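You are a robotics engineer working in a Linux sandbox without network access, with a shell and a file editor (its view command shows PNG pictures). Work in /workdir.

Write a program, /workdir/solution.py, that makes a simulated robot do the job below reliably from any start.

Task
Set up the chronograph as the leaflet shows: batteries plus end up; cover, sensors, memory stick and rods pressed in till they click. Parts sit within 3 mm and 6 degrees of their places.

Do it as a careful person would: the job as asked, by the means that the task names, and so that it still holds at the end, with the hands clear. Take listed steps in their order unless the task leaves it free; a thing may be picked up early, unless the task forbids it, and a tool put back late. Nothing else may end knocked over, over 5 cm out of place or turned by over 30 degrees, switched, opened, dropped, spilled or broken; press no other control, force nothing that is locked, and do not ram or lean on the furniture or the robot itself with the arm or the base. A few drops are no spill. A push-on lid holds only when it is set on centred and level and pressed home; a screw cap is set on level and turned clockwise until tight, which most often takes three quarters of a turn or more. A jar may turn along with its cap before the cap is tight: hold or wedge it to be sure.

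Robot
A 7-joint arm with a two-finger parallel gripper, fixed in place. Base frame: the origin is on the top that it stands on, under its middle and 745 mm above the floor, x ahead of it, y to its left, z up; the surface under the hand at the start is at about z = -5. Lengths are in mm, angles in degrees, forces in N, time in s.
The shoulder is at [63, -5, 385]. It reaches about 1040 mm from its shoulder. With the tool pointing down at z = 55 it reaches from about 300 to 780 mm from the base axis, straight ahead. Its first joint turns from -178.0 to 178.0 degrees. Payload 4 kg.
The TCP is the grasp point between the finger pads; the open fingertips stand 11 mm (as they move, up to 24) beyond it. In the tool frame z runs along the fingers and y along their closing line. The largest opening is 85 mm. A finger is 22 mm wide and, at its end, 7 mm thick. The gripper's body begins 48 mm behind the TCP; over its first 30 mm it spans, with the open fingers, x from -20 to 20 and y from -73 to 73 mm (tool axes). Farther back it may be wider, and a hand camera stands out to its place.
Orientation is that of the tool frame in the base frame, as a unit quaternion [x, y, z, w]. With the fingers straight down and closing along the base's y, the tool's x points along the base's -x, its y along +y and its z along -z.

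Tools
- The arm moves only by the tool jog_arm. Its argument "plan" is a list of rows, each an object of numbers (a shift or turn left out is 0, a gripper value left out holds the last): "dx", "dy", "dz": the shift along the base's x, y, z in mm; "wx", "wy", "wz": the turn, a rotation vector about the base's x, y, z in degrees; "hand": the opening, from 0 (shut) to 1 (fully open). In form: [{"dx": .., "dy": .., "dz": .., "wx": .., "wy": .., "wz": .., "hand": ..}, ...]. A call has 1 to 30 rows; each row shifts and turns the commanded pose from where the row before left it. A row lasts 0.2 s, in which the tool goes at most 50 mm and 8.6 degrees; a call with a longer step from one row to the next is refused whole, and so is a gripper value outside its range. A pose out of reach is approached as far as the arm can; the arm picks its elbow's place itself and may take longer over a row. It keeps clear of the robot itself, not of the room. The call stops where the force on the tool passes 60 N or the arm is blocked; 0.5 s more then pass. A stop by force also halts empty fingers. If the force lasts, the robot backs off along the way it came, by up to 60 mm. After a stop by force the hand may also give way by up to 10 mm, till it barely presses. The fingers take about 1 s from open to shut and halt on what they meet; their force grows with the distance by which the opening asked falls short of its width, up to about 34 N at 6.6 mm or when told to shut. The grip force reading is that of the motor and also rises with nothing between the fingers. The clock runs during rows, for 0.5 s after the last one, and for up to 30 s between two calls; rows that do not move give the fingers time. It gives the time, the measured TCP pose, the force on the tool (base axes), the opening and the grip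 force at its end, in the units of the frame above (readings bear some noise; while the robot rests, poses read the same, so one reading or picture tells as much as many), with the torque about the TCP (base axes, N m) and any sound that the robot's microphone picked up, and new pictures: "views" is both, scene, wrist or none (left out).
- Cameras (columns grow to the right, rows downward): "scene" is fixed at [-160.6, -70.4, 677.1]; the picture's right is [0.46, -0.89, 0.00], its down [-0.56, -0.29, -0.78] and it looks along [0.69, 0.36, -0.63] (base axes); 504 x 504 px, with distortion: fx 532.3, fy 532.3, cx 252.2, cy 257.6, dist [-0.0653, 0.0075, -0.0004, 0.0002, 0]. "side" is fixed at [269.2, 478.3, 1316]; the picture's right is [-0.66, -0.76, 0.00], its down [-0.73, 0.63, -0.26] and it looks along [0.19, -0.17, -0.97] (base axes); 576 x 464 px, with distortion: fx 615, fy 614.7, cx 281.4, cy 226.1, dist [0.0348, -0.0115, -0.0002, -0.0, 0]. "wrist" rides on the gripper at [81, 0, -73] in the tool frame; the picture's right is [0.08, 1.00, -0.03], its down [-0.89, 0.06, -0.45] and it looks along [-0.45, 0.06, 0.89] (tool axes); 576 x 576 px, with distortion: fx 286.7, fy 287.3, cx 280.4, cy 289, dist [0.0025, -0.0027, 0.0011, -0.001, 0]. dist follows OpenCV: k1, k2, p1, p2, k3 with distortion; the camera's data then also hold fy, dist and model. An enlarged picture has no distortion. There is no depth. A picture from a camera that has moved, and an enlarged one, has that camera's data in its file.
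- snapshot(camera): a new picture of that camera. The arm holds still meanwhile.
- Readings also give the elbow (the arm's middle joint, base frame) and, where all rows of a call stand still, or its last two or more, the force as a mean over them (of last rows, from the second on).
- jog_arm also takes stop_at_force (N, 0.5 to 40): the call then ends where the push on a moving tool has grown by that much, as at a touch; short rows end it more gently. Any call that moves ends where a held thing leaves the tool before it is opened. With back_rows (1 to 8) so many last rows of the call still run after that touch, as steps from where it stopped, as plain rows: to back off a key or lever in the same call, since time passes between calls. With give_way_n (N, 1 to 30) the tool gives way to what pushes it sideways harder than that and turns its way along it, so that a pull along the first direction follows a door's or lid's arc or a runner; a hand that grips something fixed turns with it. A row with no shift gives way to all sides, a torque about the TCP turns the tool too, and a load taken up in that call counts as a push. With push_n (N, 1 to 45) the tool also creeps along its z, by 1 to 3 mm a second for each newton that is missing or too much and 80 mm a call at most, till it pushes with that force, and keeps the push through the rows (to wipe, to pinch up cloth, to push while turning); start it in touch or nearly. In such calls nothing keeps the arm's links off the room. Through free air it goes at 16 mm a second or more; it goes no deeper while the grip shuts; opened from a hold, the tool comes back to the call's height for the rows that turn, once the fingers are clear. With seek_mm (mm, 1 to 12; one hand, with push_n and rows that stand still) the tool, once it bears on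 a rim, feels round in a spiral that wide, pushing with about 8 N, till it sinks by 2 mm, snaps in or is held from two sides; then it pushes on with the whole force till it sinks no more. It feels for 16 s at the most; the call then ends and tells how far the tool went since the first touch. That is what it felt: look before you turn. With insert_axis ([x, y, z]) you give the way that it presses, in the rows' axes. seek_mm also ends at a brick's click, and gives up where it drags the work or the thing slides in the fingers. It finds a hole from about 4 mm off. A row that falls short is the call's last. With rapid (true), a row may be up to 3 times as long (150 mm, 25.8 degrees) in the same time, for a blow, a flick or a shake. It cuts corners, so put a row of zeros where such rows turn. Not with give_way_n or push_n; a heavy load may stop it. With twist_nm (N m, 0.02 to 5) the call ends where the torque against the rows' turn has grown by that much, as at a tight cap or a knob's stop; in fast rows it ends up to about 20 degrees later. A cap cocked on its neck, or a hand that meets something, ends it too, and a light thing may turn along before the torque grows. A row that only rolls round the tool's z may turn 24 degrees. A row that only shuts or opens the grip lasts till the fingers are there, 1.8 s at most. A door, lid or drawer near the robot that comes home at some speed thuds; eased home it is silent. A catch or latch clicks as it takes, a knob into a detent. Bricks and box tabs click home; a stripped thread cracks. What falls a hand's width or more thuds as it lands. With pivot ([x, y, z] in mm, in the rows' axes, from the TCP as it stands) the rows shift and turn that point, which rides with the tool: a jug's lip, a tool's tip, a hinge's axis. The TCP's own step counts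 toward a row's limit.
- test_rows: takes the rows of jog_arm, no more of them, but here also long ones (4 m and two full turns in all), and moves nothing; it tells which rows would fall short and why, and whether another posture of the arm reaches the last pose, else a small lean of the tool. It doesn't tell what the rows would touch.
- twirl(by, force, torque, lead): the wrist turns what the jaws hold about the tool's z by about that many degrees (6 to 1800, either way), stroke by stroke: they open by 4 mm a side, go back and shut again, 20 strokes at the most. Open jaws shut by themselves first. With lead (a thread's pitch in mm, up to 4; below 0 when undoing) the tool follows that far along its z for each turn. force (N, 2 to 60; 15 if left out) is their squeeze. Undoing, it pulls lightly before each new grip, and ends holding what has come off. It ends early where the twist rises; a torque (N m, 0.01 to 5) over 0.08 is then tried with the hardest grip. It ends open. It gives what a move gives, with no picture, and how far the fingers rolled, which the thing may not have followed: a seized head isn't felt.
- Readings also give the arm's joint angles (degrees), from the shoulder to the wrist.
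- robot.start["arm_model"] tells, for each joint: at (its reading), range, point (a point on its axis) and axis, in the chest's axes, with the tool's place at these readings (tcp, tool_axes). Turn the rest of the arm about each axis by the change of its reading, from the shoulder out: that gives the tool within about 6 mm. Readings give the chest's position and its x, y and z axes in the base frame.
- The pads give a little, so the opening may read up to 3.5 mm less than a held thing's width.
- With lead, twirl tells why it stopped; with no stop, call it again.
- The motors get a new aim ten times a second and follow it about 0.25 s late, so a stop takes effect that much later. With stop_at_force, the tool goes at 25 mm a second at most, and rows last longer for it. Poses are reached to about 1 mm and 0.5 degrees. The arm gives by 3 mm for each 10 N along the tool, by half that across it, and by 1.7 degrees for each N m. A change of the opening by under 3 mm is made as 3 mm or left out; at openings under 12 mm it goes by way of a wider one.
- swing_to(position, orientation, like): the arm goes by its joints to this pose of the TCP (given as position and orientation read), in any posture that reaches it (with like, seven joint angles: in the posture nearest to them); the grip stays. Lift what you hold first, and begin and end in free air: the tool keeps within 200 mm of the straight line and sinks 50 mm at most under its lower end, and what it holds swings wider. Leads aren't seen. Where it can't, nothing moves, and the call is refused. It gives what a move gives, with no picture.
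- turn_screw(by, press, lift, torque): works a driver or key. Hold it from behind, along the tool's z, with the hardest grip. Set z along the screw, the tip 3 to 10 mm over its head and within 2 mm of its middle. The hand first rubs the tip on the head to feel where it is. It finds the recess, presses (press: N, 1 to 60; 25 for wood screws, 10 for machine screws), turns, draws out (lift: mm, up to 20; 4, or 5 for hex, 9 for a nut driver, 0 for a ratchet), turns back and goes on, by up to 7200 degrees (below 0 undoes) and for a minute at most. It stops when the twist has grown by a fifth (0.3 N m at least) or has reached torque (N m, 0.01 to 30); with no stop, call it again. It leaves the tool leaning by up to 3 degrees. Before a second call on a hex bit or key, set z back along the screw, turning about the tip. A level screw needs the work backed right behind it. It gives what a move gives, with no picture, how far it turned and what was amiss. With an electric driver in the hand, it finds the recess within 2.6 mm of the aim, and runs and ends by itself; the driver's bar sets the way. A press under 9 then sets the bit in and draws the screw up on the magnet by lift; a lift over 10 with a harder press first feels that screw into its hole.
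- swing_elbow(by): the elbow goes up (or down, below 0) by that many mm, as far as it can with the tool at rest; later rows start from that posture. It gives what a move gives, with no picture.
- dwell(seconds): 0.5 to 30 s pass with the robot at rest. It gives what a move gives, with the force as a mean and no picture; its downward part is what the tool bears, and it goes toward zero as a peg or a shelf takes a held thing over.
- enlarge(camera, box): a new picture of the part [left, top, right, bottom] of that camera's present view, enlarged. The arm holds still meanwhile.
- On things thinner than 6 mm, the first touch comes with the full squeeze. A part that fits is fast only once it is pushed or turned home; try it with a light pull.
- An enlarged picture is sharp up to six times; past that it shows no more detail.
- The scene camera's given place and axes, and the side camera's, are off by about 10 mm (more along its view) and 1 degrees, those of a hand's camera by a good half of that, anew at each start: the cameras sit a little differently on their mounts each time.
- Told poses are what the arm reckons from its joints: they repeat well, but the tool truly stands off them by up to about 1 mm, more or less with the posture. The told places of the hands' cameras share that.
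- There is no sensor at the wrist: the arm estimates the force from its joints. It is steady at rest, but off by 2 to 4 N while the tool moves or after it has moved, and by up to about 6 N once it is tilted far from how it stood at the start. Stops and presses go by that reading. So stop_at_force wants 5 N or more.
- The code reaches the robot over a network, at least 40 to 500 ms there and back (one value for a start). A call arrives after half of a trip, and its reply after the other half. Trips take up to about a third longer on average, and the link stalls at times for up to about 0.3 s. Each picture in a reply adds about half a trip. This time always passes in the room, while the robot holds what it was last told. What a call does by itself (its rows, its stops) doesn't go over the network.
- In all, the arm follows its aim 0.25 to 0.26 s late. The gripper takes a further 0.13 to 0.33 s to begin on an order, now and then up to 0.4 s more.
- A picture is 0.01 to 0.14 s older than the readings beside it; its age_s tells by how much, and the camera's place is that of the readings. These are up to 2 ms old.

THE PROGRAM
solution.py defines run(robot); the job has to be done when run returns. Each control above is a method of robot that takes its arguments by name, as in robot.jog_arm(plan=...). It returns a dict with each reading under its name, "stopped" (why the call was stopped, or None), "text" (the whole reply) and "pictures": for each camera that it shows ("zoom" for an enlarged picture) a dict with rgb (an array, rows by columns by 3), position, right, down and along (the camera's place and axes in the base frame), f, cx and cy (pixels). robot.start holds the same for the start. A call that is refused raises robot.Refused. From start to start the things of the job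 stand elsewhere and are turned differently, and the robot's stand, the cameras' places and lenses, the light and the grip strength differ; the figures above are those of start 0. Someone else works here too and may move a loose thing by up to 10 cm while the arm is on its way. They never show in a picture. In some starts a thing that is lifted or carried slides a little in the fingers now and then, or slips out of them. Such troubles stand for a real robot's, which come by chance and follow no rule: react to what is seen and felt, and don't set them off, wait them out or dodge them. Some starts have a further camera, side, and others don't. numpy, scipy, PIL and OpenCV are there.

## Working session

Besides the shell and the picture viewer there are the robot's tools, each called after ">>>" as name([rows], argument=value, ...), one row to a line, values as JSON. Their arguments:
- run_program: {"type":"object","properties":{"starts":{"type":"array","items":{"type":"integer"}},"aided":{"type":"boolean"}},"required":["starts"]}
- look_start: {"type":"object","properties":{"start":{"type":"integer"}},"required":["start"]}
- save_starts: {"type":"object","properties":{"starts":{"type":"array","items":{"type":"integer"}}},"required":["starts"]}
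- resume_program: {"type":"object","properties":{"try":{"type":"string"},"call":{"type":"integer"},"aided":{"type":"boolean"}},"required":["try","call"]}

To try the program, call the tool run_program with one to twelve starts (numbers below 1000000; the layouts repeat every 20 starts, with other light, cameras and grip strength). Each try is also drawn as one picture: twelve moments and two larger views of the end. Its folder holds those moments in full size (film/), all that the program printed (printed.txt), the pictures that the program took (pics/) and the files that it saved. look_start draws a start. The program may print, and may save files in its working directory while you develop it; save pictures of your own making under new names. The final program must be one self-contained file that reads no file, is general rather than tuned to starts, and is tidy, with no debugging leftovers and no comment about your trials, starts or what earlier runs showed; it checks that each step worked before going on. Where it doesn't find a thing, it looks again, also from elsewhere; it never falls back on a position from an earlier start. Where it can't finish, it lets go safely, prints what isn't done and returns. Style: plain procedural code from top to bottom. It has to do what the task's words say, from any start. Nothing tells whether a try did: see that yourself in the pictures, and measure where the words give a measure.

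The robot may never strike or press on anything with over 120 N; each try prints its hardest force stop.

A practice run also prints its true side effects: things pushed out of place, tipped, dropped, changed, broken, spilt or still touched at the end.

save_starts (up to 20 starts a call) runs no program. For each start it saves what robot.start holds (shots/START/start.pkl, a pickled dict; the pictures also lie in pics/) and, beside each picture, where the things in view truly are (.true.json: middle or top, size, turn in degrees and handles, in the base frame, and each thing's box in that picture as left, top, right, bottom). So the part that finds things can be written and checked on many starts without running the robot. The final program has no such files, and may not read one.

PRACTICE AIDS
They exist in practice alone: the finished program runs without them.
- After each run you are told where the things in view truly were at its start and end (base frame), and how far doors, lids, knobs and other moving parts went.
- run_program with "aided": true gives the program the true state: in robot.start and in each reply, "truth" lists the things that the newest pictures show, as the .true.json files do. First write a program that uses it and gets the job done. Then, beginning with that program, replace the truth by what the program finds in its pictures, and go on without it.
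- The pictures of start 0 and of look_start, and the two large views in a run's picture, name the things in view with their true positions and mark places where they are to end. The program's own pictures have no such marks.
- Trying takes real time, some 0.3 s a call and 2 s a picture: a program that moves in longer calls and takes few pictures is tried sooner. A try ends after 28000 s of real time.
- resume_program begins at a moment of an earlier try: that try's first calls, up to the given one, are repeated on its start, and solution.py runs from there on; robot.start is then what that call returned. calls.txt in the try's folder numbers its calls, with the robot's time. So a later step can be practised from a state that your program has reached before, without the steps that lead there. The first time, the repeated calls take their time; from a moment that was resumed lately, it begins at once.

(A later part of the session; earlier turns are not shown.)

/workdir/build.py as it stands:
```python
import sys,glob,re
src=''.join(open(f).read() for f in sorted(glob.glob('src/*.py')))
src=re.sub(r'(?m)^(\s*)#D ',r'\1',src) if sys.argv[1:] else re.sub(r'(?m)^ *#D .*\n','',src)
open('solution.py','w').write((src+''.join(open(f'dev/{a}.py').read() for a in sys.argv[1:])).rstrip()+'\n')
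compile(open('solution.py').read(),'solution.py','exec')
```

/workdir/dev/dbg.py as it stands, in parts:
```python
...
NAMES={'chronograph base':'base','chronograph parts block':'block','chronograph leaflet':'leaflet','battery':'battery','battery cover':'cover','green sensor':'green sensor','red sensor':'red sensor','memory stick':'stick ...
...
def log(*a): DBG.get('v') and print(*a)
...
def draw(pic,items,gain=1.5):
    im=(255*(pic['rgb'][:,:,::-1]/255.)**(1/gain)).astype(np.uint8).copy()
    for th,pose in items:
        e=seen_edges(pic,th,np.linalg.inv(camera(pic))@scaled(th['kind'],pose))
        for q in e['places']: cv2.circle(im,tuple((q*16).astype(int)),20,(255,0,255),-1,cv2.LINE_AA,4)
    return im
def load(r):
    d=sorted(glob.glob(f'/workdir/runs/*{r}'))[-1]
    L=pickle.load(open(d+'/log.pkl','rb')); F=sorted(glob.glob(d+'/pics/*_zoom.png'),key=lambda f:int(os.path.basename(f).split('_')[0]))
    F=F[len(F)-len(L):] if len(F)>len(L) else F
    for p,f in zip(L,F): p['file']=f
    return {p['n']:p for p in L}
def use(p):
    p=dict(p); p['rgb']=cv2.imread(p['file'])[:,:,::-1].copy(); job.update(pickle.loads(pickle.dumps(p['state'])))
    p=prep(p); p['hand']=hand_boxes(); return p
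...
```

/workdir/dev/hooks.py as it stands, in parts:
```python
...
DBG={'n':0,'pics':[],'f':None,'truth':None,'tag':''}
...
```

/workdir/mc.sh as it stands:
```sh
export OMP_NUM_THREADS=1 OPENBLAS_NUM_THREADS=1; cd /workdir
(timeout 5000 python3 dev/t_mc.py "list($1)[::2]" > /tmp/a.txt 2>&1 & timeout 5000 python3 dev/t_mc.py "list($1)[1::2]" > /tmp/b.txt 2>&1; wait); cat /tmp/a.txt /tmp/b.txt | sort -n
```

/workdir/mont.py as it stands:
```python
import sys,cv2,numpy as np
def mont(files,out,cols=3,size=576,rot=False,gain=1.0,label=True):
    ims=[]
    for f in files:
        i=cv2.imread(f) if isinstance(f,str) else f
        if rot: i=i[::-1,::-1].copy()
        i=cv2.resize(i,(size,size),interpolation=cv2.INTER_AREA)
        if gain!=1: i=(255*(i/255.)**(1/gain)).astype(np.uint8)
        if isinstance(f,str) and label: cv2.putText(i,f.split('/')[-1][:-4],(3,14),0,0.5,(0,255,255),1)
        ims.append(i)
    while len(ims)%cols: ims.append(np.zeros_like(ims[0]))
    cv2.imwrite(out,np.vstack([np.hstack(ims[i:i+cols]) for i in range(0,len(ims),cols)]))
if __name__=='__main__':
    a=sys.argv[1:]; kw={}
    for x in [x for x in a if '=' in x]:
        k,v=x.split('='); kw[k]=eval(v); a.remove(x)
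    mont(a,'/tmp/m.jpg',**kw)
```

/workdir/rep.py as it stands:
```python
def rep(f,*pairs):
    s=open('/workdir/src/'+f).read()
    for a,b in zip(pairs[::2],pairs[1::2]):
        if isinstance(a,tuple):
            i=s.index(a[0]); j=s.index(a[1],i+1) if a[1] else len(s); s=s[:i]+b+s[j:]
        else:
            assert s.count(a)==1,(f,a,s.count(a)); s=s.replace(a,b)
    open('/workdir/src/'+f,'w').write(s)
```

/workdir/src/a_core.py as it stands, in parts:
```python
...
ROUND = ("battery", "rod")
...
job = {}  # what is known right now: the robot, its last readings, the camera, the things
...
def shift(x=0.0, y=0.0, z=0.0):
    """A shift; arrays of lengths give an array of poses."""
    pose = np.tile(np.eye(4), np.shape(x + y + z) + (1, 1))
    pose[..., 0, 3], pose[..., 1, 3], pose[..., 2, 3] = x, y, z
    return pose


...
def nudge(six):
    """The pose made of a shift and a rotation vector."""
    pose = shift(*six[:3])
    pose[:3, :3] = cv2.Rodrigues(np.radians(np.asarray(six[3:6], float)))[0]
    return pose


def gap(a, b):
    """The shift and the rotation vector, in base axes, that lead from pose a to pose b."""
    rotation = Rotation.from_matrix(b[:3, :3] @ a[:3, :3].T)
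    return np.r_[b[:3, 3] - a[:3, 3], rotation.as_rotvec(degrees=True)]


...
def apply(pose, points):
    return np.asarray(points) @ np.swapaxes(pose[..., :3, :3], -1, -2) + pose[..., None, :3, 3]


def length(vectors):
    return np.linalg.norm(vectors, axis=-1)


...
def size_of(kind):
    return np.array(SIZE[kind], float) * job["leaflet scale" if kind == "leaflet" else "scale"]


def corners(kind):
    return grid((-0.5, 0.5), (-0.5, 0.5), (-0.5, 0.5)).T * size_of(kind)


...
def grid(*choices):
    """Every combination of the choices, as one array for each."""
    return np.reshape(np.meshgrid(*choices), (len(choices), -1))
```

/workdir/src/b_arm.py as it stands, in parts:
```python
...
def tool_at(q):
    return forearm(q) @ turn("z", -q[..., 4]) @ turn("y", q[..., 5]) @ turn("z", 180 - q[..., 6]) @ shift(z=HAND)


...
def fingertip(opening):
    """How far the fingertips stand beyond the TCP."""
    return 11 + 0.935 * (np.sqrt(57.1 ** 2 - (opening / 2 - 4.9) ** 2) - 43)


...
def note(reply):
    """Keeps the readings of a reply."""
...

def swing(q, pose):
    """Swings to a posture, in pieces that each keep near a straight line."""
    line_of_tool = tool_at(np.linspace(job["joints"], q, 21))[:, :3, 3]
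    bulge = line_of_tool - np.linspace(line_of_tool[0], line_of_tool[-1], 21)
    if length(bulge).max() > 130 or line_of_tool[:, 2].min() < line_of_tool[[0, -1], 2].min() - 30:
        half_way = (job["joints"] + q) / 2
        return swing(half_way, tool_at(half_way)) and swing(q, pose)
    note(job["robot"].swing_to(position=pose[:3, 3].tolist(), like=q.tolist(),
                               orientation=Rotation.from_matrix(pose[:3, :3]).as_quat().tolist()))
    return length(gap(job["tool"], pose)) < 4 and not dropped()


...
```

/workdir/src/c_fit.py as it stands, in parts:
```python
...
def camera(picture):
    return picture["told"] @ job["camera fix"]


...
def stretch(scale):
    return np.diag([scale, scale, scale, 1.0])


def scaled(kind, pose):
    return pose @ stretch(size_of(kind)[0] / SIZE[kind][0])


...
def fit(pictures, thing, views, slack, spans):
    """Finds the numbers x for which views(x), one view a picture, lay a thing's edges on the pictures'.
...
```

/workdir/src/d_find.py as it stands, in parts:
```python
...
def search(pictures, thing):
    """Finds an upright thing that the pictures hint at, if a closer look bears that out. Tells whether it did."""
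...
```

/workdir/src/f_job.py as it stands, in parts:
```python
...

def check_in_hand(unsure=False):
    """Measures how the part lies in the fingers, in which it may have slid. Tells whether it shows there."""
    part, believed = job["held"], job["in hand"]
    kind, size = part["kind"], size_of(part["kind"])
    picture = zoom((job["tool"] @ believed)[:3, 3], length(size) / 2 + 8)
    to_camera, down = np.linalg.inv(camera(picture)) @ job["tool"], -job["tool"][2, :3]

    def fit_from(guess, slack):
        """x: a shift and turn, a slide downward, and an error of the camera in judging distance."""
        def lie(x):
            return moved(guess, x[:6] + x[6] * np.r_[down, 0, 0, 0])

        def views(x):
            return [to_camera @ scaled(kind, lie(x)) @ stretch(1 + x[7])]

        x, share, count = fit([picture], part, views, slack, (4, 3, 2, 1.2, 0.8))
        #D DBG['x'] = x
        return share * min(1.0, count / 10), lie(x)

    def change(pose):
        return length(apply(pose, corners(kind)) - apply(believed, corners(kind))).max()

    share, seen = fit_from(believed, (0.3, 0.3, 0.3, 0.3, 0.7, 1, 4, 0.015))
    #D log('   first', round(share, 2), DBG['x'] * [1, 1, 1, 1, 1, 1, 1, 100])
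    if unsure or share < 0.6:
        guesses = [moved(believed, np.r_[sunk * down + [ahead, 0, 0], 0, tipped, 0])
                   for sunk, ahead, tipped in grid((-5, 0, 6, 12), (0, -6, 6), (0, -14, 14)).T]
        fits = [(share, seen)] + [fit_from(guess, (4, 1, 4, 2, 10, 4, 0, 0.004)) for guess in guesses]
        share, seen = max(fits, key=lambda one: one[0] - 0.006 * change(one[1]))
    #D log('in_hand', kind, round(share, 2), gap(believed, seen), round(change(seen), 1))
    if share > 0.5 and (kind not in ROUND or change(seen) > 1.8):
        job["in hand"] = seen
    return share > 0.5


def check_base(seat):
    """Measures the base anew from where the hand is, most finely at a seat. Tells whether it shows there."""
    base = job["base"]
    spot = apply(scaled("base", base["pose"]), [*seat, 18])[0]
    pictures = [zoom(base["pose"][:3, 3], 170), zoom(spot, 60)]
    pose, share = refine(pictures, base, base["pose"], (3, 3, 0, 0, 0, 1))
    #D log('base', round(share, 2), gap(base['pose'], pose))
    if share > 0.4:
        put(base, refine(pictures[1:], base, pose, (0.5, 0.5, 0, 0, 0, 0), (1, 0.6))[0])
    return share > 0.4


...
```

View /tmp/m.jpg

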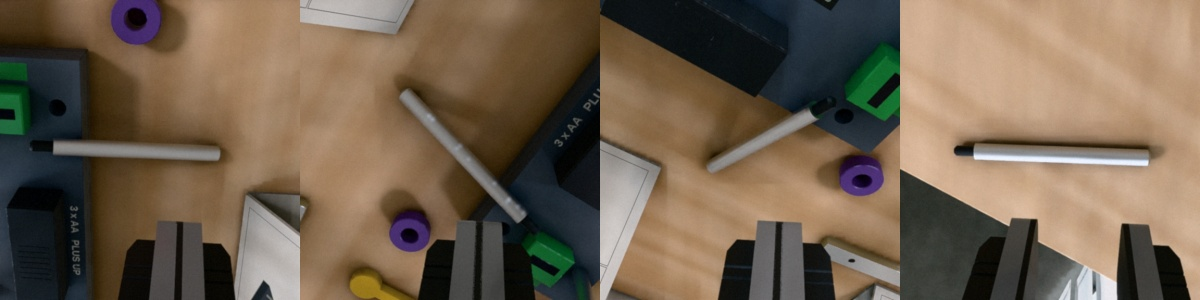

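```bash
cd /workdir && cat > dev/t_ih.py <<'E'
# in-hand fits of logged pictures against truth: RUN kind lo hi [draw n ...]
exec(open('/workdir/dev/dbg.py').read())
L=load(sys.argv[1]); ims=[]; kind=sys.argv[2]
tl=lambda b:round(np.degrees(np.arccos(np.clip(b[2,2],-1,1))))
for n in sorted(L):
    p=L[n]
    if int(sys.argv[3])<=n<=int(sys.argv[4]) and p['tag'].startswith('check_in_hand') and p['state']['held']['kind']==kind:
        q=use(p); b=job['tool']@job['in hand']; T=[t for t in p['truth'] if NAMES.get(t['name'])==kind]
        t=min(T,key=lambda t:length(t['centre']-b[:3,3]),default=None)
        zoom=lambda *a:q
        out=[]; log=lambda *a:out.append(a[1] if 'first' in a[0] else a[2])
        check_in_hand(); c=job['tool']@job['in hand']
        print(n,'grip',round(np.degrees(np.arccos(-job['in hand'][2,2].clip(-1,1)))),'before',(b[:3,3]-t['centre']).round() if t else '',tl(b),'after',(c[:3,3]-t['centre']).round() if t else '',tl(c),'true',t and t['tilt'],np.round(out,2))
        if str(n) in sys.argv[5:]: ims.append(draw(q,[(job['held'],c)]))
if ims: mont(ims,'/tmp/m.jpg',cols=3,size=420,gain=1)
E
python3 dev/t_ih.py 031_start43 rod 595 800 601 606 618 671 775 778
```

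```text
601 grip 38 before [ 1.  1. -1.] 90 after [  2.   0. -16.] 83 true 90 [0.5  0.75]
606 grip 51 before [-11.   8.  -2.] 1 after [-6.  4.  0.] 12 true 3 [0.5  0.91]
618 grip 51 before [-5.  6.  4.] 0 after [-5.  6.  1.] 0 true 8 [0.64 0.64]
627 grip 47 before [-9. 11.  6.] 0 after [-9. 11.  6.] 0 true 4 [0.77 0.77]
636 grip 44 before [-10.  12.   9.] 0 after [-10.  12.   9.] 0 true 1 [0.62 0.62]
645 grip 52 before [ 1. 13. 14.] 0 after [ 0.  6. -1.] 3 true 2 [0.38 0.81]
671 grip 50 before [-0.  1.  0.] 90 after [ 0.  1. -2.] 90 true 90 [0.84 0.84]
676 grip 50 before [ 1. -2. -1.] 0 after [ 1. -2. -1.] 0 true 0 [0.91 0.91]
690 grip 50 before [ 1. -3. -3.] 1 after [ 1. -3. -3.] 1 true 3 [0.85 0.85]
702 grip 47 before [ 2. -2. -6.] 0 after [ 2. -2. -6.] 0 true 7 [0.86 0.86]
714 grip 48 before [ 1. -3. -6.] 0 after [ 1. -3. -9.] 0 true 9 [0.78 0.78]
728 grip 53 before [ 1. -3. -4.] 0 after [ 1. -3. -4.] 0 true 5 [0.94 0.94]
775 grip 45 before [ 0. -1.  0.] 90 after [ 0. -1.  0.] 90 true 90 [0.78 0.78]
778 grip 35 before [-2.  5.  0.] 0 after [-0.  1.  3.] 10 true 12 [0.34 0.91]
786 grip 35 before [ 1. -0.  3.] 0 after [ 1. -0.  3.] 0 true 2 [0.79 0.79]
```

View /tmp/m.jpg

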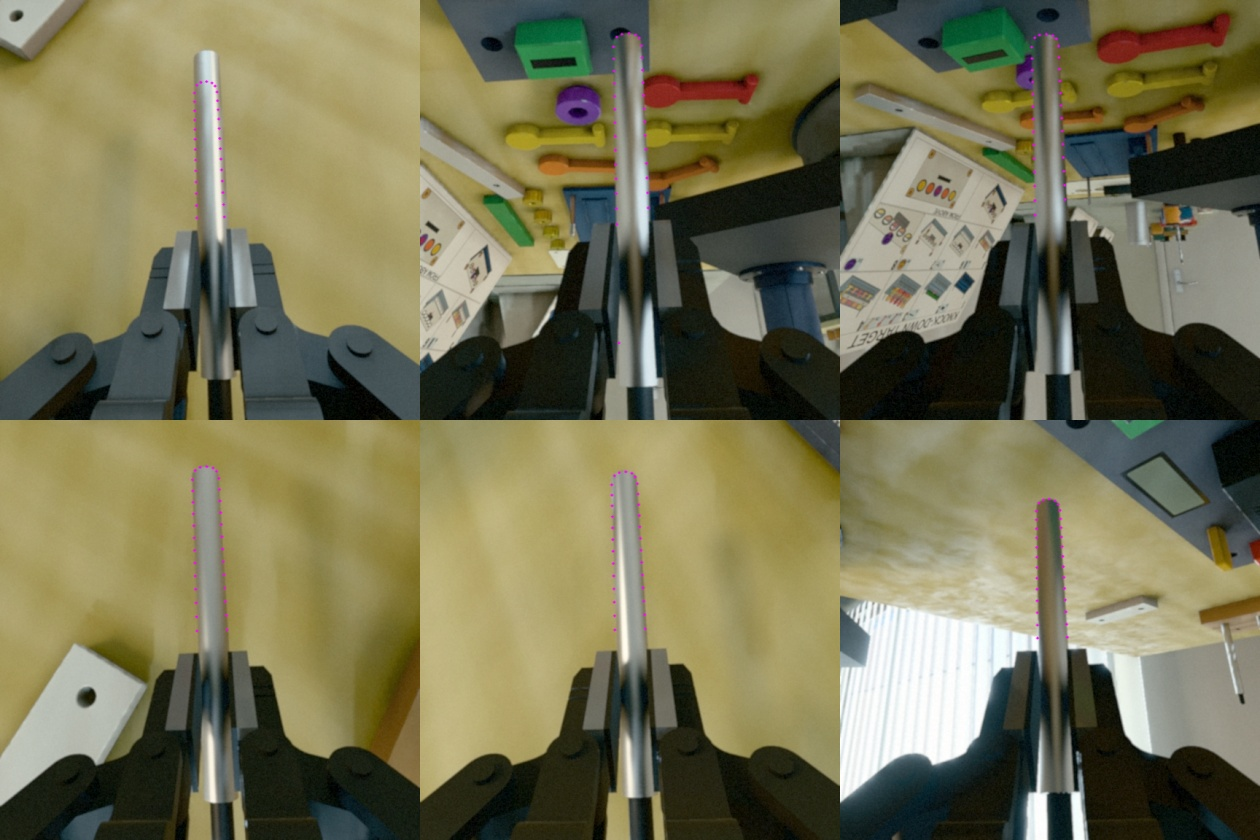

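```bash
cd /workdir && cat > dev/t_ih2.py <<'E'
# in-hand fits on all logged pictures, compared with truth
exec(open('/workdir/dev/dbg.py').read())
import re
tl=lambda b:round(np.degrees(np.arccos(np.clip(b[2,2],-1,1))))
if not os.path.exists('/tmp/ih.pkl'):
    C=[]
    for d in sorted(glob.glob('/workdir/runs/02[2-7]*')+glob.glob('/workdir/runs/03*')):
        if not os.path.exists(d+'/log.pkl'): continue
        try: L=load(d[14:])
        except Exception as e: continue
        C+=[dict(p,run=d[14:17]+d[-2:]) for p in L.values() if p['tag'].startswith('check_in_hand') and 'file' in p]
    pickle.dump(C,open('/tmp/ih.pkl','wb'))
C=pickle.load(open('/tmp/ih.pkl','rb')); S={}
for p in C:
    q=use(p); kind=job['held']['kind']; b=job['tool']@job['in hand']
    if sys.argv[1:] and kind not in sys.argv[1]: continue
    t=min([t for t in p['truth'] if NAMES.get(t['name'])==kind],key=lambda t:length(t['centre']-b[:3,3]),default=None)
    if t is None or length(t['centre']-b[:3,3])>30: continue
    zoom=lambda *a:q
    out=[]; log=lambda *a:out.append(a[1] if 'first' in a[0] else a[2])
    g=round(np.degrees(np.arccos(-job['in hand'][2,2].clip(-1,1))))
    check_in_hand(); c=job['tool']@job['in hand']; e0,e1=length(b[:3,3]-t['centre']),length(c[:3,3]-t['centre'])
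    S.setdefault((kind,g>25),[]).append((out[0],e0,e1))
    if e0>3.5 or e1>3.5 or out[0]<.6: print(p['run'],p['n'],kind[:3],'g',g,'err %.0f->%.0f'%(e0,e1),'tilt %d->%d/%d'%(tl(b),tl(c),t['tilt']),*out)
for k,v in sorted(S.items()): v=np.array(v); print(k,len(v),'share',np.percentile(v[:,0],[0,5,50]),'err',np.percentile(v[:,1],[50,95]).round(1),np.percentile(v[:,2],[50,95]).round(1),'bad',(v[:,1]>3.5).sum(),(v[:,2]>3.5).sum())
E
time python3 dev/t_ih2.py | cut -c1-150 | tail -90
```

```text
02234 399 red g 45 err 3->4 tilt 0->0/0 0.9 0.9
02234 513 sti g 50 err 4->3 tilt 90->90/90 0.91 0.91
02234 572 rod g 10 err 3->4 tilt 0->0/0 0.8 0.8
02234 575 rod g 10 err 4->3 tilt 0->2/0 0.56 0.69
02234 762 rod g 45 err 1->1 tilt 90->90/90 0.59 0.62
02234 766 rod g 52 err 6->6 tilt 1->1/7 0.81 0.81
02234 777 rod g 52 err 6->6 tilt 1->1/8 0.78 0.78
02234 789 rod g 50 err 5->5 tilt 1->1/7 0.67 0.67
02234 800 rod g 52 err 5->5 tilt 1->1/9 0.82 0.82
02234 813 rod g 52 err 5->5 tilt 0->0/8 0.82 0.82
02234 875 rod g 45 err 1->11 tilt 90->89/90 0.58 0.79
02234 880 rod g 44 err 10->10 tilt 1->1/1 0.71 0.71
02234 891 rod g 44 err 10->8 tilt 1->4/2 0.53 0.66
02235 402 sti g 20 err 22->23 tilt 0->0/0 0.6 0.6
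02235 406 sti g 20 err 23->16 tilt 0->3/0 0.46 0.79
02236 424 red g 35 err 8->2 tilt 1->1/0 0.98 0.98
02236 427 red g 36 err 2->4 tilt 0->0/2 0.98 0.98
02236 513 rod g 1 err 10->4 tilt 1->1/0 0.49 0.89
02236 592 rod g 45 err 0->14 tilt 90->85/90 0.55 0.85
02236 597 rod g 40 err 15->15 tilt 1->1/5 0.68 0.68
02236 609 rod g 40 err 15->15 tilt 1->1/6 0.62 0.62
02236 621 rod g 50 err 5->5 tilt 1->1/2 0.77 0.77
02236 1856 scr g 1 err 4->2 tilt 1->1/180 0.99 0.99
02236 2021 scr g 1 err 5->2 tilt 1->1/179 0.92 0.92
02237 837 rod g 0 err 1->4 tilt 7->6/7 0.56 0.77
02237 840 rod g 0 err 4->4 tilt 0->0/1 0.75 0.75
02237 1056 scr g 10 err 8->2 tilt 0->7/7 0.33 0.99
02237 1103 scr g 10 err 3->7 tilt 1->1/6 0.6 0.6
02237 1105 scr g 9 err 7->7 tilt 0->0/7 0.65 0.65
02340 342 rod g 0 err 3->4 tilt 1->1/0 0.69 0.69
02359 404 scr g 25 err 6->2 tilt 0->1/2 0.99 0.99
02647 362 rod g 0 err 1->6 tilt 0->2/0 0.56 0.67
02650 77 bat g 34 err 3->4 tilt 1->1/1 0.65 0.65
02650 338 rod g 5 err 0->3 tilt 0->1/0 0.58 0.72
02657 327 rod g 5 err 1->2 tilt 1->1/0 0.58 0.78
02746 826 rod g 45 err 2->12 tilt 90->94/90 0.44 0.62
02746 830 rod g 49 err 11->3 tilt 0->4/4 0.48 0.79
02746 896 rod g 0 err 3->4 tilt 1->0/0 0.8 0.8
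02746 1000 rod g 0 err 4->4 tilt 1->1/0 0.77 0.77
02749 561 rod g 15 err 4->4 tilt 0->0/0 0.84 0.84
02749 655 rod g 0 err 1->1 tilt 0->0/1 0.54 0.73
02756 764 rod g 0 err 1->4 tilt 0->1/0 0.43 0.63
02756 1058 rod g 0 err 1->7 tilt 0->5/0 0.59 0.93
02756 1221 rod g 45 err 3->5 tilt 90->90/90 0.75 0.75
02756 1248 rod g 45 err 5->5 tilt 90->90/90 0.78 0.78
02756 1275 rod g 45 err 2->4 tilt 90->90/90 0.71 0.71
02756 1306 rod g 45 err 3->5 tilt 90->90/89 0.75 0.75
02756 1620 rod g 45 err 3->4 tilt 90->90/90 0.91 0.91
02756 1635 rod g 45 err 4->4 tilt 1->1/0 0.84 0.84
02756 1725 rod g 40 err 3->5 tilt 1->1/2 0.82 0.82
03043 291 red g 0 err 3->4 tilt 0->0/2 0.77 0.77
03043 327 sti g 10 err 1->1 tilt 0->2/0 0.4 0.95
03043 369 rod g 5 err 2->3 tilt 1->2/2 0.38 0.72
03043 401 rod g 0 err 4->2 tilt 0->0/0 0.7 0.7
03043 445 rod g 0 err 1->2 tilt 0->1/0 0.57 0.82
03043 481 rod g 0 err 1->4 tilt 0->0/0 0.53 0.75
03043 486 rod g 0 err 4->4 tilt 0->0/1 0.82 0.82
03143 601 rod g 45 err 1->17 tilt 90->83/90 0.5 0.75
03143 606 rod g 38 err 13->7 tilt 1->12/3 0.5 0.91
03143 618 rod g 51 err 9->8 tilt 0->0/8 0.64 0.64
03143 627 rod g 47 err 16->16 tilt 0->0/4 0.77 0.77
03143 636 rod g 44 err 18->18 tilt 0->0/1 0.62 0.62
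03143 645 rod g 49 err 19->6 tilt 0->3/2 0.38 0.81
03143 690 rod g 50 err 4->4 tilt 1->1/3 0.85 0.85
03143 702 rod g 47 err 6->6 tilt 0->0/7 0.86 0.86
03143 714 rod g 47 err 7->9 tilt 0->0/9 0.78 0.78
03143 728 rod g 53 err 5->5 tilt 0->0/5 0.94 0.94
03143 778 rod g 45 err 5->3 tilt 0->10/12 0.34 0.91
03143 1171 rod g 0 err 1->1 tilt 1->1/0 0.54 0.77
03143 1730 scr g 0 err 5->1 tilt 0->0/0 0.96 0.96
03143 2040 scr g 0 err 4->1 tilt 0->0/1 0.93 0.93
03145 312 bat g 55 err 1->1 tilt 90->91/90 0.53 0.97
03145 665 rod g 0 err 3->4 tilt 0->0/0 0.82 0.82
03145 669 rod g 0 err 4->4 tilt 0->0/0 0.84 0.84
('battery', False) 146 share [0.69 0.81 0.89] err [1.  1.9] [1.  1.9] bad 0 0
('battery', True) 36 share [0.53 0.61 0.8 ] err [1.3 2.9] [1.5 3. ] bad 0 1
('cover', False) 38 share [0.69 0.77 0.94] err [1.  2.3] [1.  2.2] bad 0 0
('cover', True) 14 share [0.78 0.8  0.96] err [1.2 3.2] [1.  2.7] bad 0 0
('green sensor', False) 46 share [0.67 0.71 0.88] err [0.8 1.9] [0.9 1.9] bad 0 0
('green sensor', True) 2 share [0.96 0.96 0.97] err [1.6 1.7] [1.5 1.7] bad 0 0
('red sensor', False) 38 share [0.7  0.76 0.92] err [1.  2.5] [1.  2.4] bad 0 1
('red sensor', True) 16 share [0.79 0.83 0.96] err [0.7 4. ] [0.8 3.8] bad 1 2
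('rod', False) 164 share [0.38 0.56 0.75] err [1.2 3.3] [1.3 3.8] bad 8 15
('rod', True) 47 share [0.34 0.45 0.78] err [ 3.4 15.5] [ 4.6 15.5] bad 23 30
('screen', False) 171 share [0.33 0.83 0.93] err [1.1 2.9] [1.2 2.3] bad 7 2
('stick', False) 45 share [0.4  0.61 0.96] err [1.  2.1] [1.1 2.2] bad 2 2
('stick', True) 11 share [0.78 0.8  0.89] err [1.2 3.1] [1.2 3.5] bad 1 0
real	0m45.621s
user	0m43.802s
sys	0m0.551s
```

```bash
cd /workdir && cat > dev/t_ih3.py <<'E'
exec(open('/workdir/dev/dbg.py').read())
C=pickle.load(open('/tmp/ih.pkl','rb')); ims=[]
for a in sys.argv[2:]:
    p=[p for p in C if '%s:%d'%(p['run'],p['n'])==a][0]; q=use(p); zoom=lambda *a:q
    if sys.argv[1]=='after': check_in_hand()
    ims.append(draw(q,[(job['held'],job['tool']@job['in hand'])]))
    print(a,np.linalg.inv(job['in hand'])[:3,3].round(),apply(np.linalg.inv(job['tool']@job['in hand']),camera(q)[:3,3]).round())
mont(ims,'/tmp/m.jpg',cols=3,size=440,gain=1)
E
python3 dev/t_ih3.py before 02647:362 02236:513 03043:369 02756:1058 02236:592 02235:402
```

```text
02647:362 [-0. -0. 48.] [[ 38.  70. 125.]]
02236:513 [-0. -0. 48.] [[ 42.  71. 121.]]
03043:369 [-0.  2. 47.] [[ -7. -71. 138.]]
02756:1058 [ 0.  0. 48.] [[ 57.  57. 132.]]
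02236:592 [-20.   0.  35.] [[-131.    2.   28.]]
02235:402 [ 6.  0. 27.] [[105.  -6.  65.]]
```

View /tmp/m.jpg

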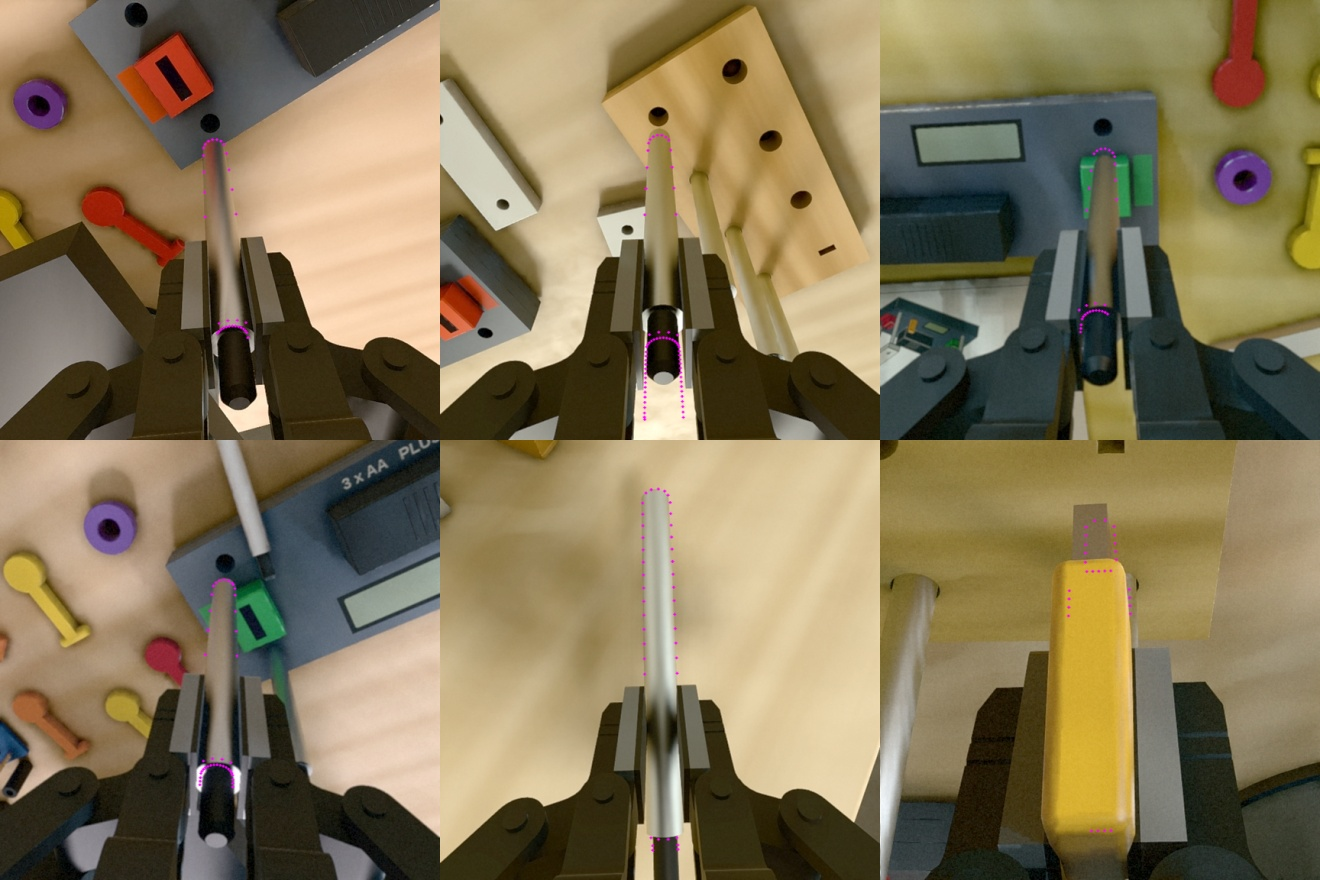

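```bash
cd /workdir && python3 - <<'E'
from rep import rep
rep('f_job.py', ('def check_in_hand','def check_base'), '''def check_in_hand(unsure=False):
    """Measures how the part lies in the fingers, in which it may have slid or tipped."""
    part, believed = job["held"], job["in hand"]
    kind, size, pads = part["kind"], size_of(part["kind"]), shift(z=fingertip(job["opening"]) - 10)
    picture = zoom((job["tool"] @ believed)[:3, 3], length(size) / 2 + 8)
    to_camera = np.linalg.inv(camera(picture)) @ job["tool"]
    down, play, tip = (-believed[:3, 2], PLAY, TIP) if kind == "rod" else (-job["tool"][2, :3], 4, 10)

    def lie(x, guess):
        """x: a shift, a turn about the pads, a slide downward, and an error of the camera in judging distance."""
        return shift(*x[6] * down) @ pads @ nudge(x) @ np.linalg.inv(pads) @ guess

    def fit_from(guess, slack):
        def views(x):
            return [to_camera @ scaled(kind, lie(x, guess)) @ stretch(1 + x[7])]

        x, share, count = fit([picture], part, views, slack, (4, 3, 2, 1.2, 0.8))
        #D DBG['x'] = x
        return share * min(1.0, count / 10), lie(x, guess)

    def change(pose):
        return length(apply(pose, corners(kind)) - apply(believed, corners(kind))).max()

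    share, seen = fit_from(believed, (0.3, 0.3, 0.3, 0.3, 0.7, 1, 4, 0.015))
    #D log('   first', round(share, 2), DBG['x'] * [1, 1, 1, 1, 1, 1, 1, 100])
    if unsure or share < 0.6:
        guesses = [lie((1.5 * play * ahead, 0, 0, 0, 1.4 * tip * tipped, 0, sunk), believed)
                   for sunk, ahead, tipped in grid((-5, 0, 6, 12), (0, -1, 1), (0, -1, 1)).T]
        fits = [(share, seen)] + [fit_from(guess, (play, 1, play, 2, tip, 4, 3, 0.004)) for guess in guesses]
        share, seen = max(fits, key=lambda one: one[0] - PEN * change(one[1]))
    #D log('in_hand', kind, round(share, 2), gap(believed, seen), round(change(seen), 1))
    if share > 0.5 and (kind not in ROUND or change(seen) > 1.8):
        job["in hand"] = seen


''')
s=open('dev/t_ih2.py').read()
s=s.replace("C=pickle.load(open('/tmp/ih.pkl','rb')); S={}","C=pickle.load(open('/tmp/ih.pkl','rb')); S={}; exec(os.environ.get('SET',''))")
open('dev/t_ih2.py','w').write(s)
E
grep -n "check_in_hand" src/*.py
(SET='PLAY,TIP,PEN=.4,4,.006' python3 dev/t_ih2.py > /tmp/a.txt & SET='PLAY,TIP,PEN=.4,4,.012' python3 dev/t_ih2.py > /tmp/b.txt; wait); cut -c1-150 /tmp/b.txt | grep -v "err [34]->[345] " ; echo; diff /tmp/a.txt /tmp/b.txt | grep "^<" | cut -c1-120
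```

```text
src/f_job.py:39:def check_in_hand(unsure=False):
src/f_job.py:218:        check_in_hand(unsure=attempt > 0)
src/f_job.py:255:                check_in_hand()
src/f_job.py:325:            check_in_hand()
02234 766 rod g 52 err 6->6 tilt 1->1/7 0.81 0.81
02234 777 rod g 52 err 6->6 tilt 1->1/8 0.78 0.78
02234 789 rod g 50 err 5->5 tilt 1->1/7 0.67 0.67
02234 800 rod g 52 err 5->5 tilt 1->1/9 0.82 0.82
02234 813 rod g 52 err 5->5 tilt 0->0/8 0.85 0.85
02234 880 rod g 44 err 10->10 tilt 1->1/1 0.71 0.71
02234 891 rod g 44 err 10->7 tilt 1->8/2 0.5 0.75
02235 402 sti g 20 err 22->23 tilt 0->0/0 0.63 0.63
02235 406 sti g 20 err 23->9 tilt 0->0/0 0.46 0.89
02236 424 red g 35 err 8->2 tilt 1->1/0 0.98 0.98
02236 427 red g 36 err 2->4 tilt 0->0/2 0.98 0.98
02236 513 rod g 1 err 10->1 tilt 1->1/0 0.51 0.81
02236 592 rod g 45 err 0->0 tilt 90->90/90 0.55 0.55
02236 597 rod g 40 err 15->15 tilt 1->1/5 0.7 0.7
02236 609 rod g 40 err 15->15 tilt 1->1/6 0.62 0.62
02236 621 rod g 50 err 5->5 tilt 1->1/2 0.77 0.77
02236 1856 scr g 1 err 4->2 tilt 1->1/180 0.99 0.99
02236 2021 scr g 1 err 5->2 tilt 1->1/179 0.92 0.92
02237 1056 scr g 10 err 8->1 tilt 0->6/7 0.33 0.99
02237 1103 scr g 10 err 3->7 tilt 1->1/6 0.6 0.6
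02237 1105 scr g 9 err 7->7 tilt 0->0/7 0.65 0.65
02359 404 scr g 25 err 6->2 tilt 0->1/2 0.98 0.98
02647 362 rod g 0 err 1->1 tilt 0->0/0 0.56 0.6
02650 338 rod g 5 err 0->0 tilt 0->0/0 0.58 0.7
02657 327 rod g 5 err 1->1 tilt 1->1/0 0.58 0.78
02746 506 cov g 45 err 1->2 tilt 90->89/90 0.48 0.96
02746 826 rod g 45 err 2->2 tilt 90->90/90 0.5 0.5
02746 830 rod g 49 err 11->10 tilt 0->3/4 0.48 0.58
02749 655 rod g 0 err 1->1 tilt 0->0/1 0.56 0.73
02756 764 rod g 0 err 1->1 tilt 0->0/0 0.46 0.6
02756 1055 rod g 0 err 1->1 tilt 0->0/0 0.59 0.78
02756 1058 rod g 0 err 1->2 tilt 0->0/0 0.56 0.72
02756 1248 rod g 45 err 5->5 tilt 90->90/90 0.75 0.75
02756 1275 rod g 45 err 2->2 tilt 90->90/90 0.59 0.69
03043 327 sti g 10 err 1->1 tilt 0->2/0 0.4 0.95
03043 369 rod g 5 err 2->1 tilt 1->2/2 0.46 0.72
03043 440 rod g 0 err 2->2 tilt 0->0/0 0.44 0.69
03043 445 rod g 0 err 1->2 tilt 0->1/0 0.58 0.82
03043 481 rod g 0 err 1->3 tilt 0->0/0 0.58 0.76
03143 443 sti g 45 err 1->4 tilt 90->90/90 0.86 0.86
03143 601 rod g 45 err 1->1 tilt 90->90/90 0.56 0.62
03143 606 rod g 38 err 13->13 tilt 1->5/3 0.5 0.83
03143 618 rod g 51 err 9->8 tilt 0->0/8 0.64 0.64
03143 627 rod g 47 err 16->16 tilt 0->0/4 0.77 0.77
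03143 636 rod g 44 err 18->18 tilt 0->0/1 0.62 0.62
03143 645 rod g 49 err 19->12 tilt 0->6/2 0.38 0.61
03143 702 rod g 47 err 6->6 tilt 0->0/7 0.83 0.83
03143 714 rod g 47 err 7->9 tilt 0->0/9 0.75 0.75
03143 728 rod g 53 err 5->5 tilt 0->0/5 0.94 0.94
03143 778 rod g 45 err 5->3 tilt 0->10/12 0.34 0.88
03143 1171 rod g 0 err 1->1 tilt 1->1/0 0.54 0.77
03143 1196 rod g 0 err 0->0 tilt 1->1/0 0.58 0.82
03143 1730 scr g 0 err 5->1 tilt 0->0/0 0.96 0.96
03143 2040 scr g 0 err 4->1 tilt 0->0/1 0.93 0.93
03145 312 bat g 55 err 1->2 tilt 90->90/90 0.53 0.97
('battery', False) 146 share [0.69 0.8  0.88] err [1.  1.9] [1.  1.9] bad 0 0
('battery', True) 36 share [0.53 0.66 0.8 ] err [1.3 2.9] [1.4 2.9] bad 0 1
('cover', False) 38 share [0.69 0.77 0.94] err [1.  2.3] [1.  2.2] bad 0 0
('cover', True) 14 share [0.48 0.68 0.95] err [1.2 3.2] [1.3 2.7] bad 0 0
('green sensor', False) 46 share [0.67 0.69 0.88] err [0.8 1.9] [0.9 2.1] bad 0 0
('green sensor', True) 2 share [0.96 0.96 0.97] err [1.6 1.7] [1.5 1.6] bad 0 0
('red sensor', False) 38 share [0.71 0.77 0.93] err [1.  2.5] [1.1 2.5] bad 0 1
('red sensor', True) 16 share [0.79 0.83 0.96] err [0.7 4. ] [0.9 3.7] bad 1 2
('rod', False) 164 share [0.44 0.56 0.75] err [1.2 3.3] [1.2 3.2] bad 8 6
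('rod', True) 47 share [0.34 0.49 0.77] err [ 3.4 15.5] [ 3.4 15.2] bad 23 23
('screen', False) 171 share [0.33 0.83 0.93] err [1.1 2.9] [1.2 2.3] bad 7 2
('stick', False) 45 share [0.4  0.63 0.96] err [1.  2.1] [1.1 2.2] bad 2 2
('stick', True) 11 share [0.78 0.8  0.89] err [1.2 3.1] [1.2 3.5] bad 1 1

< 02236 592 rod g 45 err 0->4 tilt 90->81/90 0.55 0.67
< 02746 826 rod g 45 err 2->13 tilt 90->82/90 0.5 0.64
< 02756 1058 rod g 0 err 1->6 tilt 0->2/0 0.56 0.76
< 02756 1275 rod g 45 err 2->8 tilt 90->85/90 0.59 0.76
< 03043 401 rod g 0 err 4->6 tilt 0->8/0 0.44 0.77
< 03143 645 rod g 49 err 19->11 tilt 0->8/2 0.38 0.68
< ('rod', False) 164 share [0.44 0.56 0.75] err [1.2 3.3] [1.2 3.4] bad 8 8
< ('rod', True) 47 share [0.34 0.49 0.77] err [ 3.4 15.5] [ 4.2 15.2] bad 23 26
```

```bash
cd /workdir && python3 - <<'E'
from rep import rep
rep('f_job.py','PLAY, TIP)','0.4, 4)','PEN *','0.012 *','if unsure or share < 0.6:','if unsure or share < 0.68:')
rep('b_arm.py',('def swing(q, pose)','    note(job["robot"].swing_to'),'''def swing(q, pose):
    """Swings to a posture, in pieces that each keep near a straight line and tip what is held only a little."""
    poses = tool_at(np.linspace(job["joints"], q, 21))
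    places, ups = poses[:, :3, 3], poses[:, 2, :3]
    bulge, sag = length(places - np.linspace(places[0], places[-1], 21)), places[[0, -1], 2].min() - places[:, 2]
    if bulge.max() > 130 or sag.max() > 30 or job["held"] and length(ups - ups[0]).max() > 0.45:
        half_way = (job["joints"] + q) / 2
        return swing(half_way, tool_at(half_way)) and swing(q, pose)
''')
E
python3 dev/t_ih2.py > /tmp/a.txt; python3 - <<'E'
import re
for l in open('/tmp/a.txt'):
    m=re.search(r'err (\d+)->(\d+) tilt (\d+)->(\d+)',l)
    if not m or abs(int(m[1])-int(m[2]))>1 or abs(int(m[3])-int(m[4]))>1: print(l.rstrip()[:120])
E
grep -n "def swing(" -A14 src/b_arm.py
```

```text
02234 789 rod g 50 err 5->7 tilt 1->1/7 0.67 0.76
02234 891 rod g 44 err 10->7 tilt 1->8/2 0.5 0.75
02235 402 sti g 20 err 22->16 tilt 0->2/0 0.63 0.85
02235 406 sti g 20 err 23->9 tilt 0->0/0 0.46 0.89
02236 424 red g 35 err 8->2 tilt 1->1/0 0.98 0.98
02236 427 red g 36 err 2->4 tilt 0->0/2 0.98 0.98
02236 513 rod g 1 err 10->1 tilt 1->1/0 0.51 0.81
02236 1856 scr g 1 err 4->2 tilt 1->1/180 0.99 0.99
02236 2021 scr g 1 err 5->2 tilt 1->1/179 0.92 0.92
02237 1056 scr g 10 err 8->1 tilt 0->6/7 0.33 0.99
02237 1105 scr g 9 err 7->1 tilt 0->7/7 0.65 0.95
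02359 404 scr g 25 err 6->2 tilt 0->1/2 0.98 0.98
02650 77 bat g 34 err 3->5 tilt 1->5/1 0.67 0.75
02650 335 rod g 5 err 1->4 tilt 0->1/0 0.62 0.72
02746 830 rod g 49 err 11->10 tilt 0->3/4 0.48 0.58
02756 741 sti g 0 err 1->6 tilt 0->3/0 0.65 0.92
03043 327 sti g 10 err 1->1 tilt 0->2/0 0.4 0.95
03043 481 rod g 0 err 1->3 tilt 0->0/0 0.58 0.76
03143 443 sti g 45 err 1->4 tilt 90->90/90 0.86 0.86
03143 606 rod g 38 err 13->13 tilt 1->5/3 0.5 0.83
03143 618 rod g 51 err 9->9 tilt 0->2/8 0.64 0.74
03143 636 rod g 44 err 18->16 tilt 0->3/1 0.62 0.74
03143 645 rod g 49 err 19->12 tilt 0->6/2 0.38 0.61
03143 714 rod g 47 err 7->9 tilt 0->0/9 0.75 0.75
03143 778 rod g 45 err 5->3 tilt 0->10/12 0.34 0.88
03143 1730 scr g 0 err 5->1 tilt 0->0/0 0.96 0.96
03143 2040 scr g 0 err 4->1 tilt 0->0/1 0.93 0.93
('battery', False) 146 share [0.69 0.8  0.88] err [1.  1.9] [1.  1.9] bad 0 0
('battery', True) 36 share [0.53 0.66 0.8 ] err [1.3 2.9] [1.4 2.9] bad 0 1
('cover', False) 38 share [0.69 0.77 0.94] err [1.  2.3] [1.  2.2] bad 0 0
('cover', True) 14 share [0.48 0.68 0.95] err [1.2 3.2] [1.3 2.7] bad 0 0
('green sensor', False) 46 share [0.67 0.69 0.88] err [0.8 1.9] [0.9 2.2] bad 0 0
('green sensor', True) 2 share [0.96 0.96 0.97] err [1.6 1.7] [1.5 1.6] bad 0 0
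('red sensor', False) 38 share [0.71 0.77 0.93] err [1.  2.5] [1.1 2.5] bad 0 1
('red sensor', True) 16 share [0.79 0.83 0.96] err [0.7 4. ] [0.9 3.7] bad 1 2
('rod', False) 164 share [0.44 0.56 0.75] err [1.2 3.3] [1.3 3.3] bad 8 7
('rod', True) 47 share [0.34 0.49 0.77] err [ 3.4 15.5] [ 3.4 15.3] bad 23 23
('screen', False) 171 share [0.33 0.83 0.93] err [1.1 2.9] [1.2 2.3] bad 7 0
('stick', False) 45 share [0.4  0.63 0.96] err [1.  2.1] [1.1 5.3] bad 2 3
('stick', True) 11 share [0.78 0.8  0.89] err [1.2 3.1] [1.2 3.5] bad 1 1
195:def swing(q, pose):
196-    """Swings to a posture, in pieces that each keep near a straight line and tip what is held only a little."""
197-    poses = tool_at(np.linspace(job["joints"], q, 21))
198-    places, ups = poses[:, :3, 3], poses[:, 2, :3]
199-    bulge, sag = length(places - np.linspace(places[0], places[-1], 21)), places[[0, -1], 2].min() - places[:, 2]
200-    if bulge.max() > 130 or sag.max() > 30 or job["held"] and length(ups - ups[0]).max() > 0.45:
201-        half_way = (job["joints"] + q) / 2
202-        return swing(half_way, tool_at(half_way)) and swing(q, pose)
203-    note(job["robot"].swing_to(position=pose[:3, 3].tolist(), like=q.tolist(),
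204-                               orientation=Rotation.from_matrix(pose[:3, :3]).as_quat().tolist()))
205-    return length(gap(job["tool"], pose)) < 4 and not dropped()
206-
207-
208-def routes(start, goal):
209-    """Yields lists of postures by which the hand can swing from start to goal, the shortest first."""
```

```bash
cd /workdir && python3 - <<'E'
from rep import rep
rep('f_job.py','if unsure or share < 0.68:','if unsure or share < 0.6:')
E
timeout 500 bash mc.sh 'range(-39,-19)' | cut -c1-150; python3 build.py && awk 'length>120' solution.py | wc -l; cp -r src old/src_v26
```

```text
-31 ok cov23.0 putcov 20
-24 ok cov32.0 putcov 21
-23 ok gre24.8 putgre 20
-22 ok cov24.2 putcov 17
-21 ok sti8.5 15
0
```

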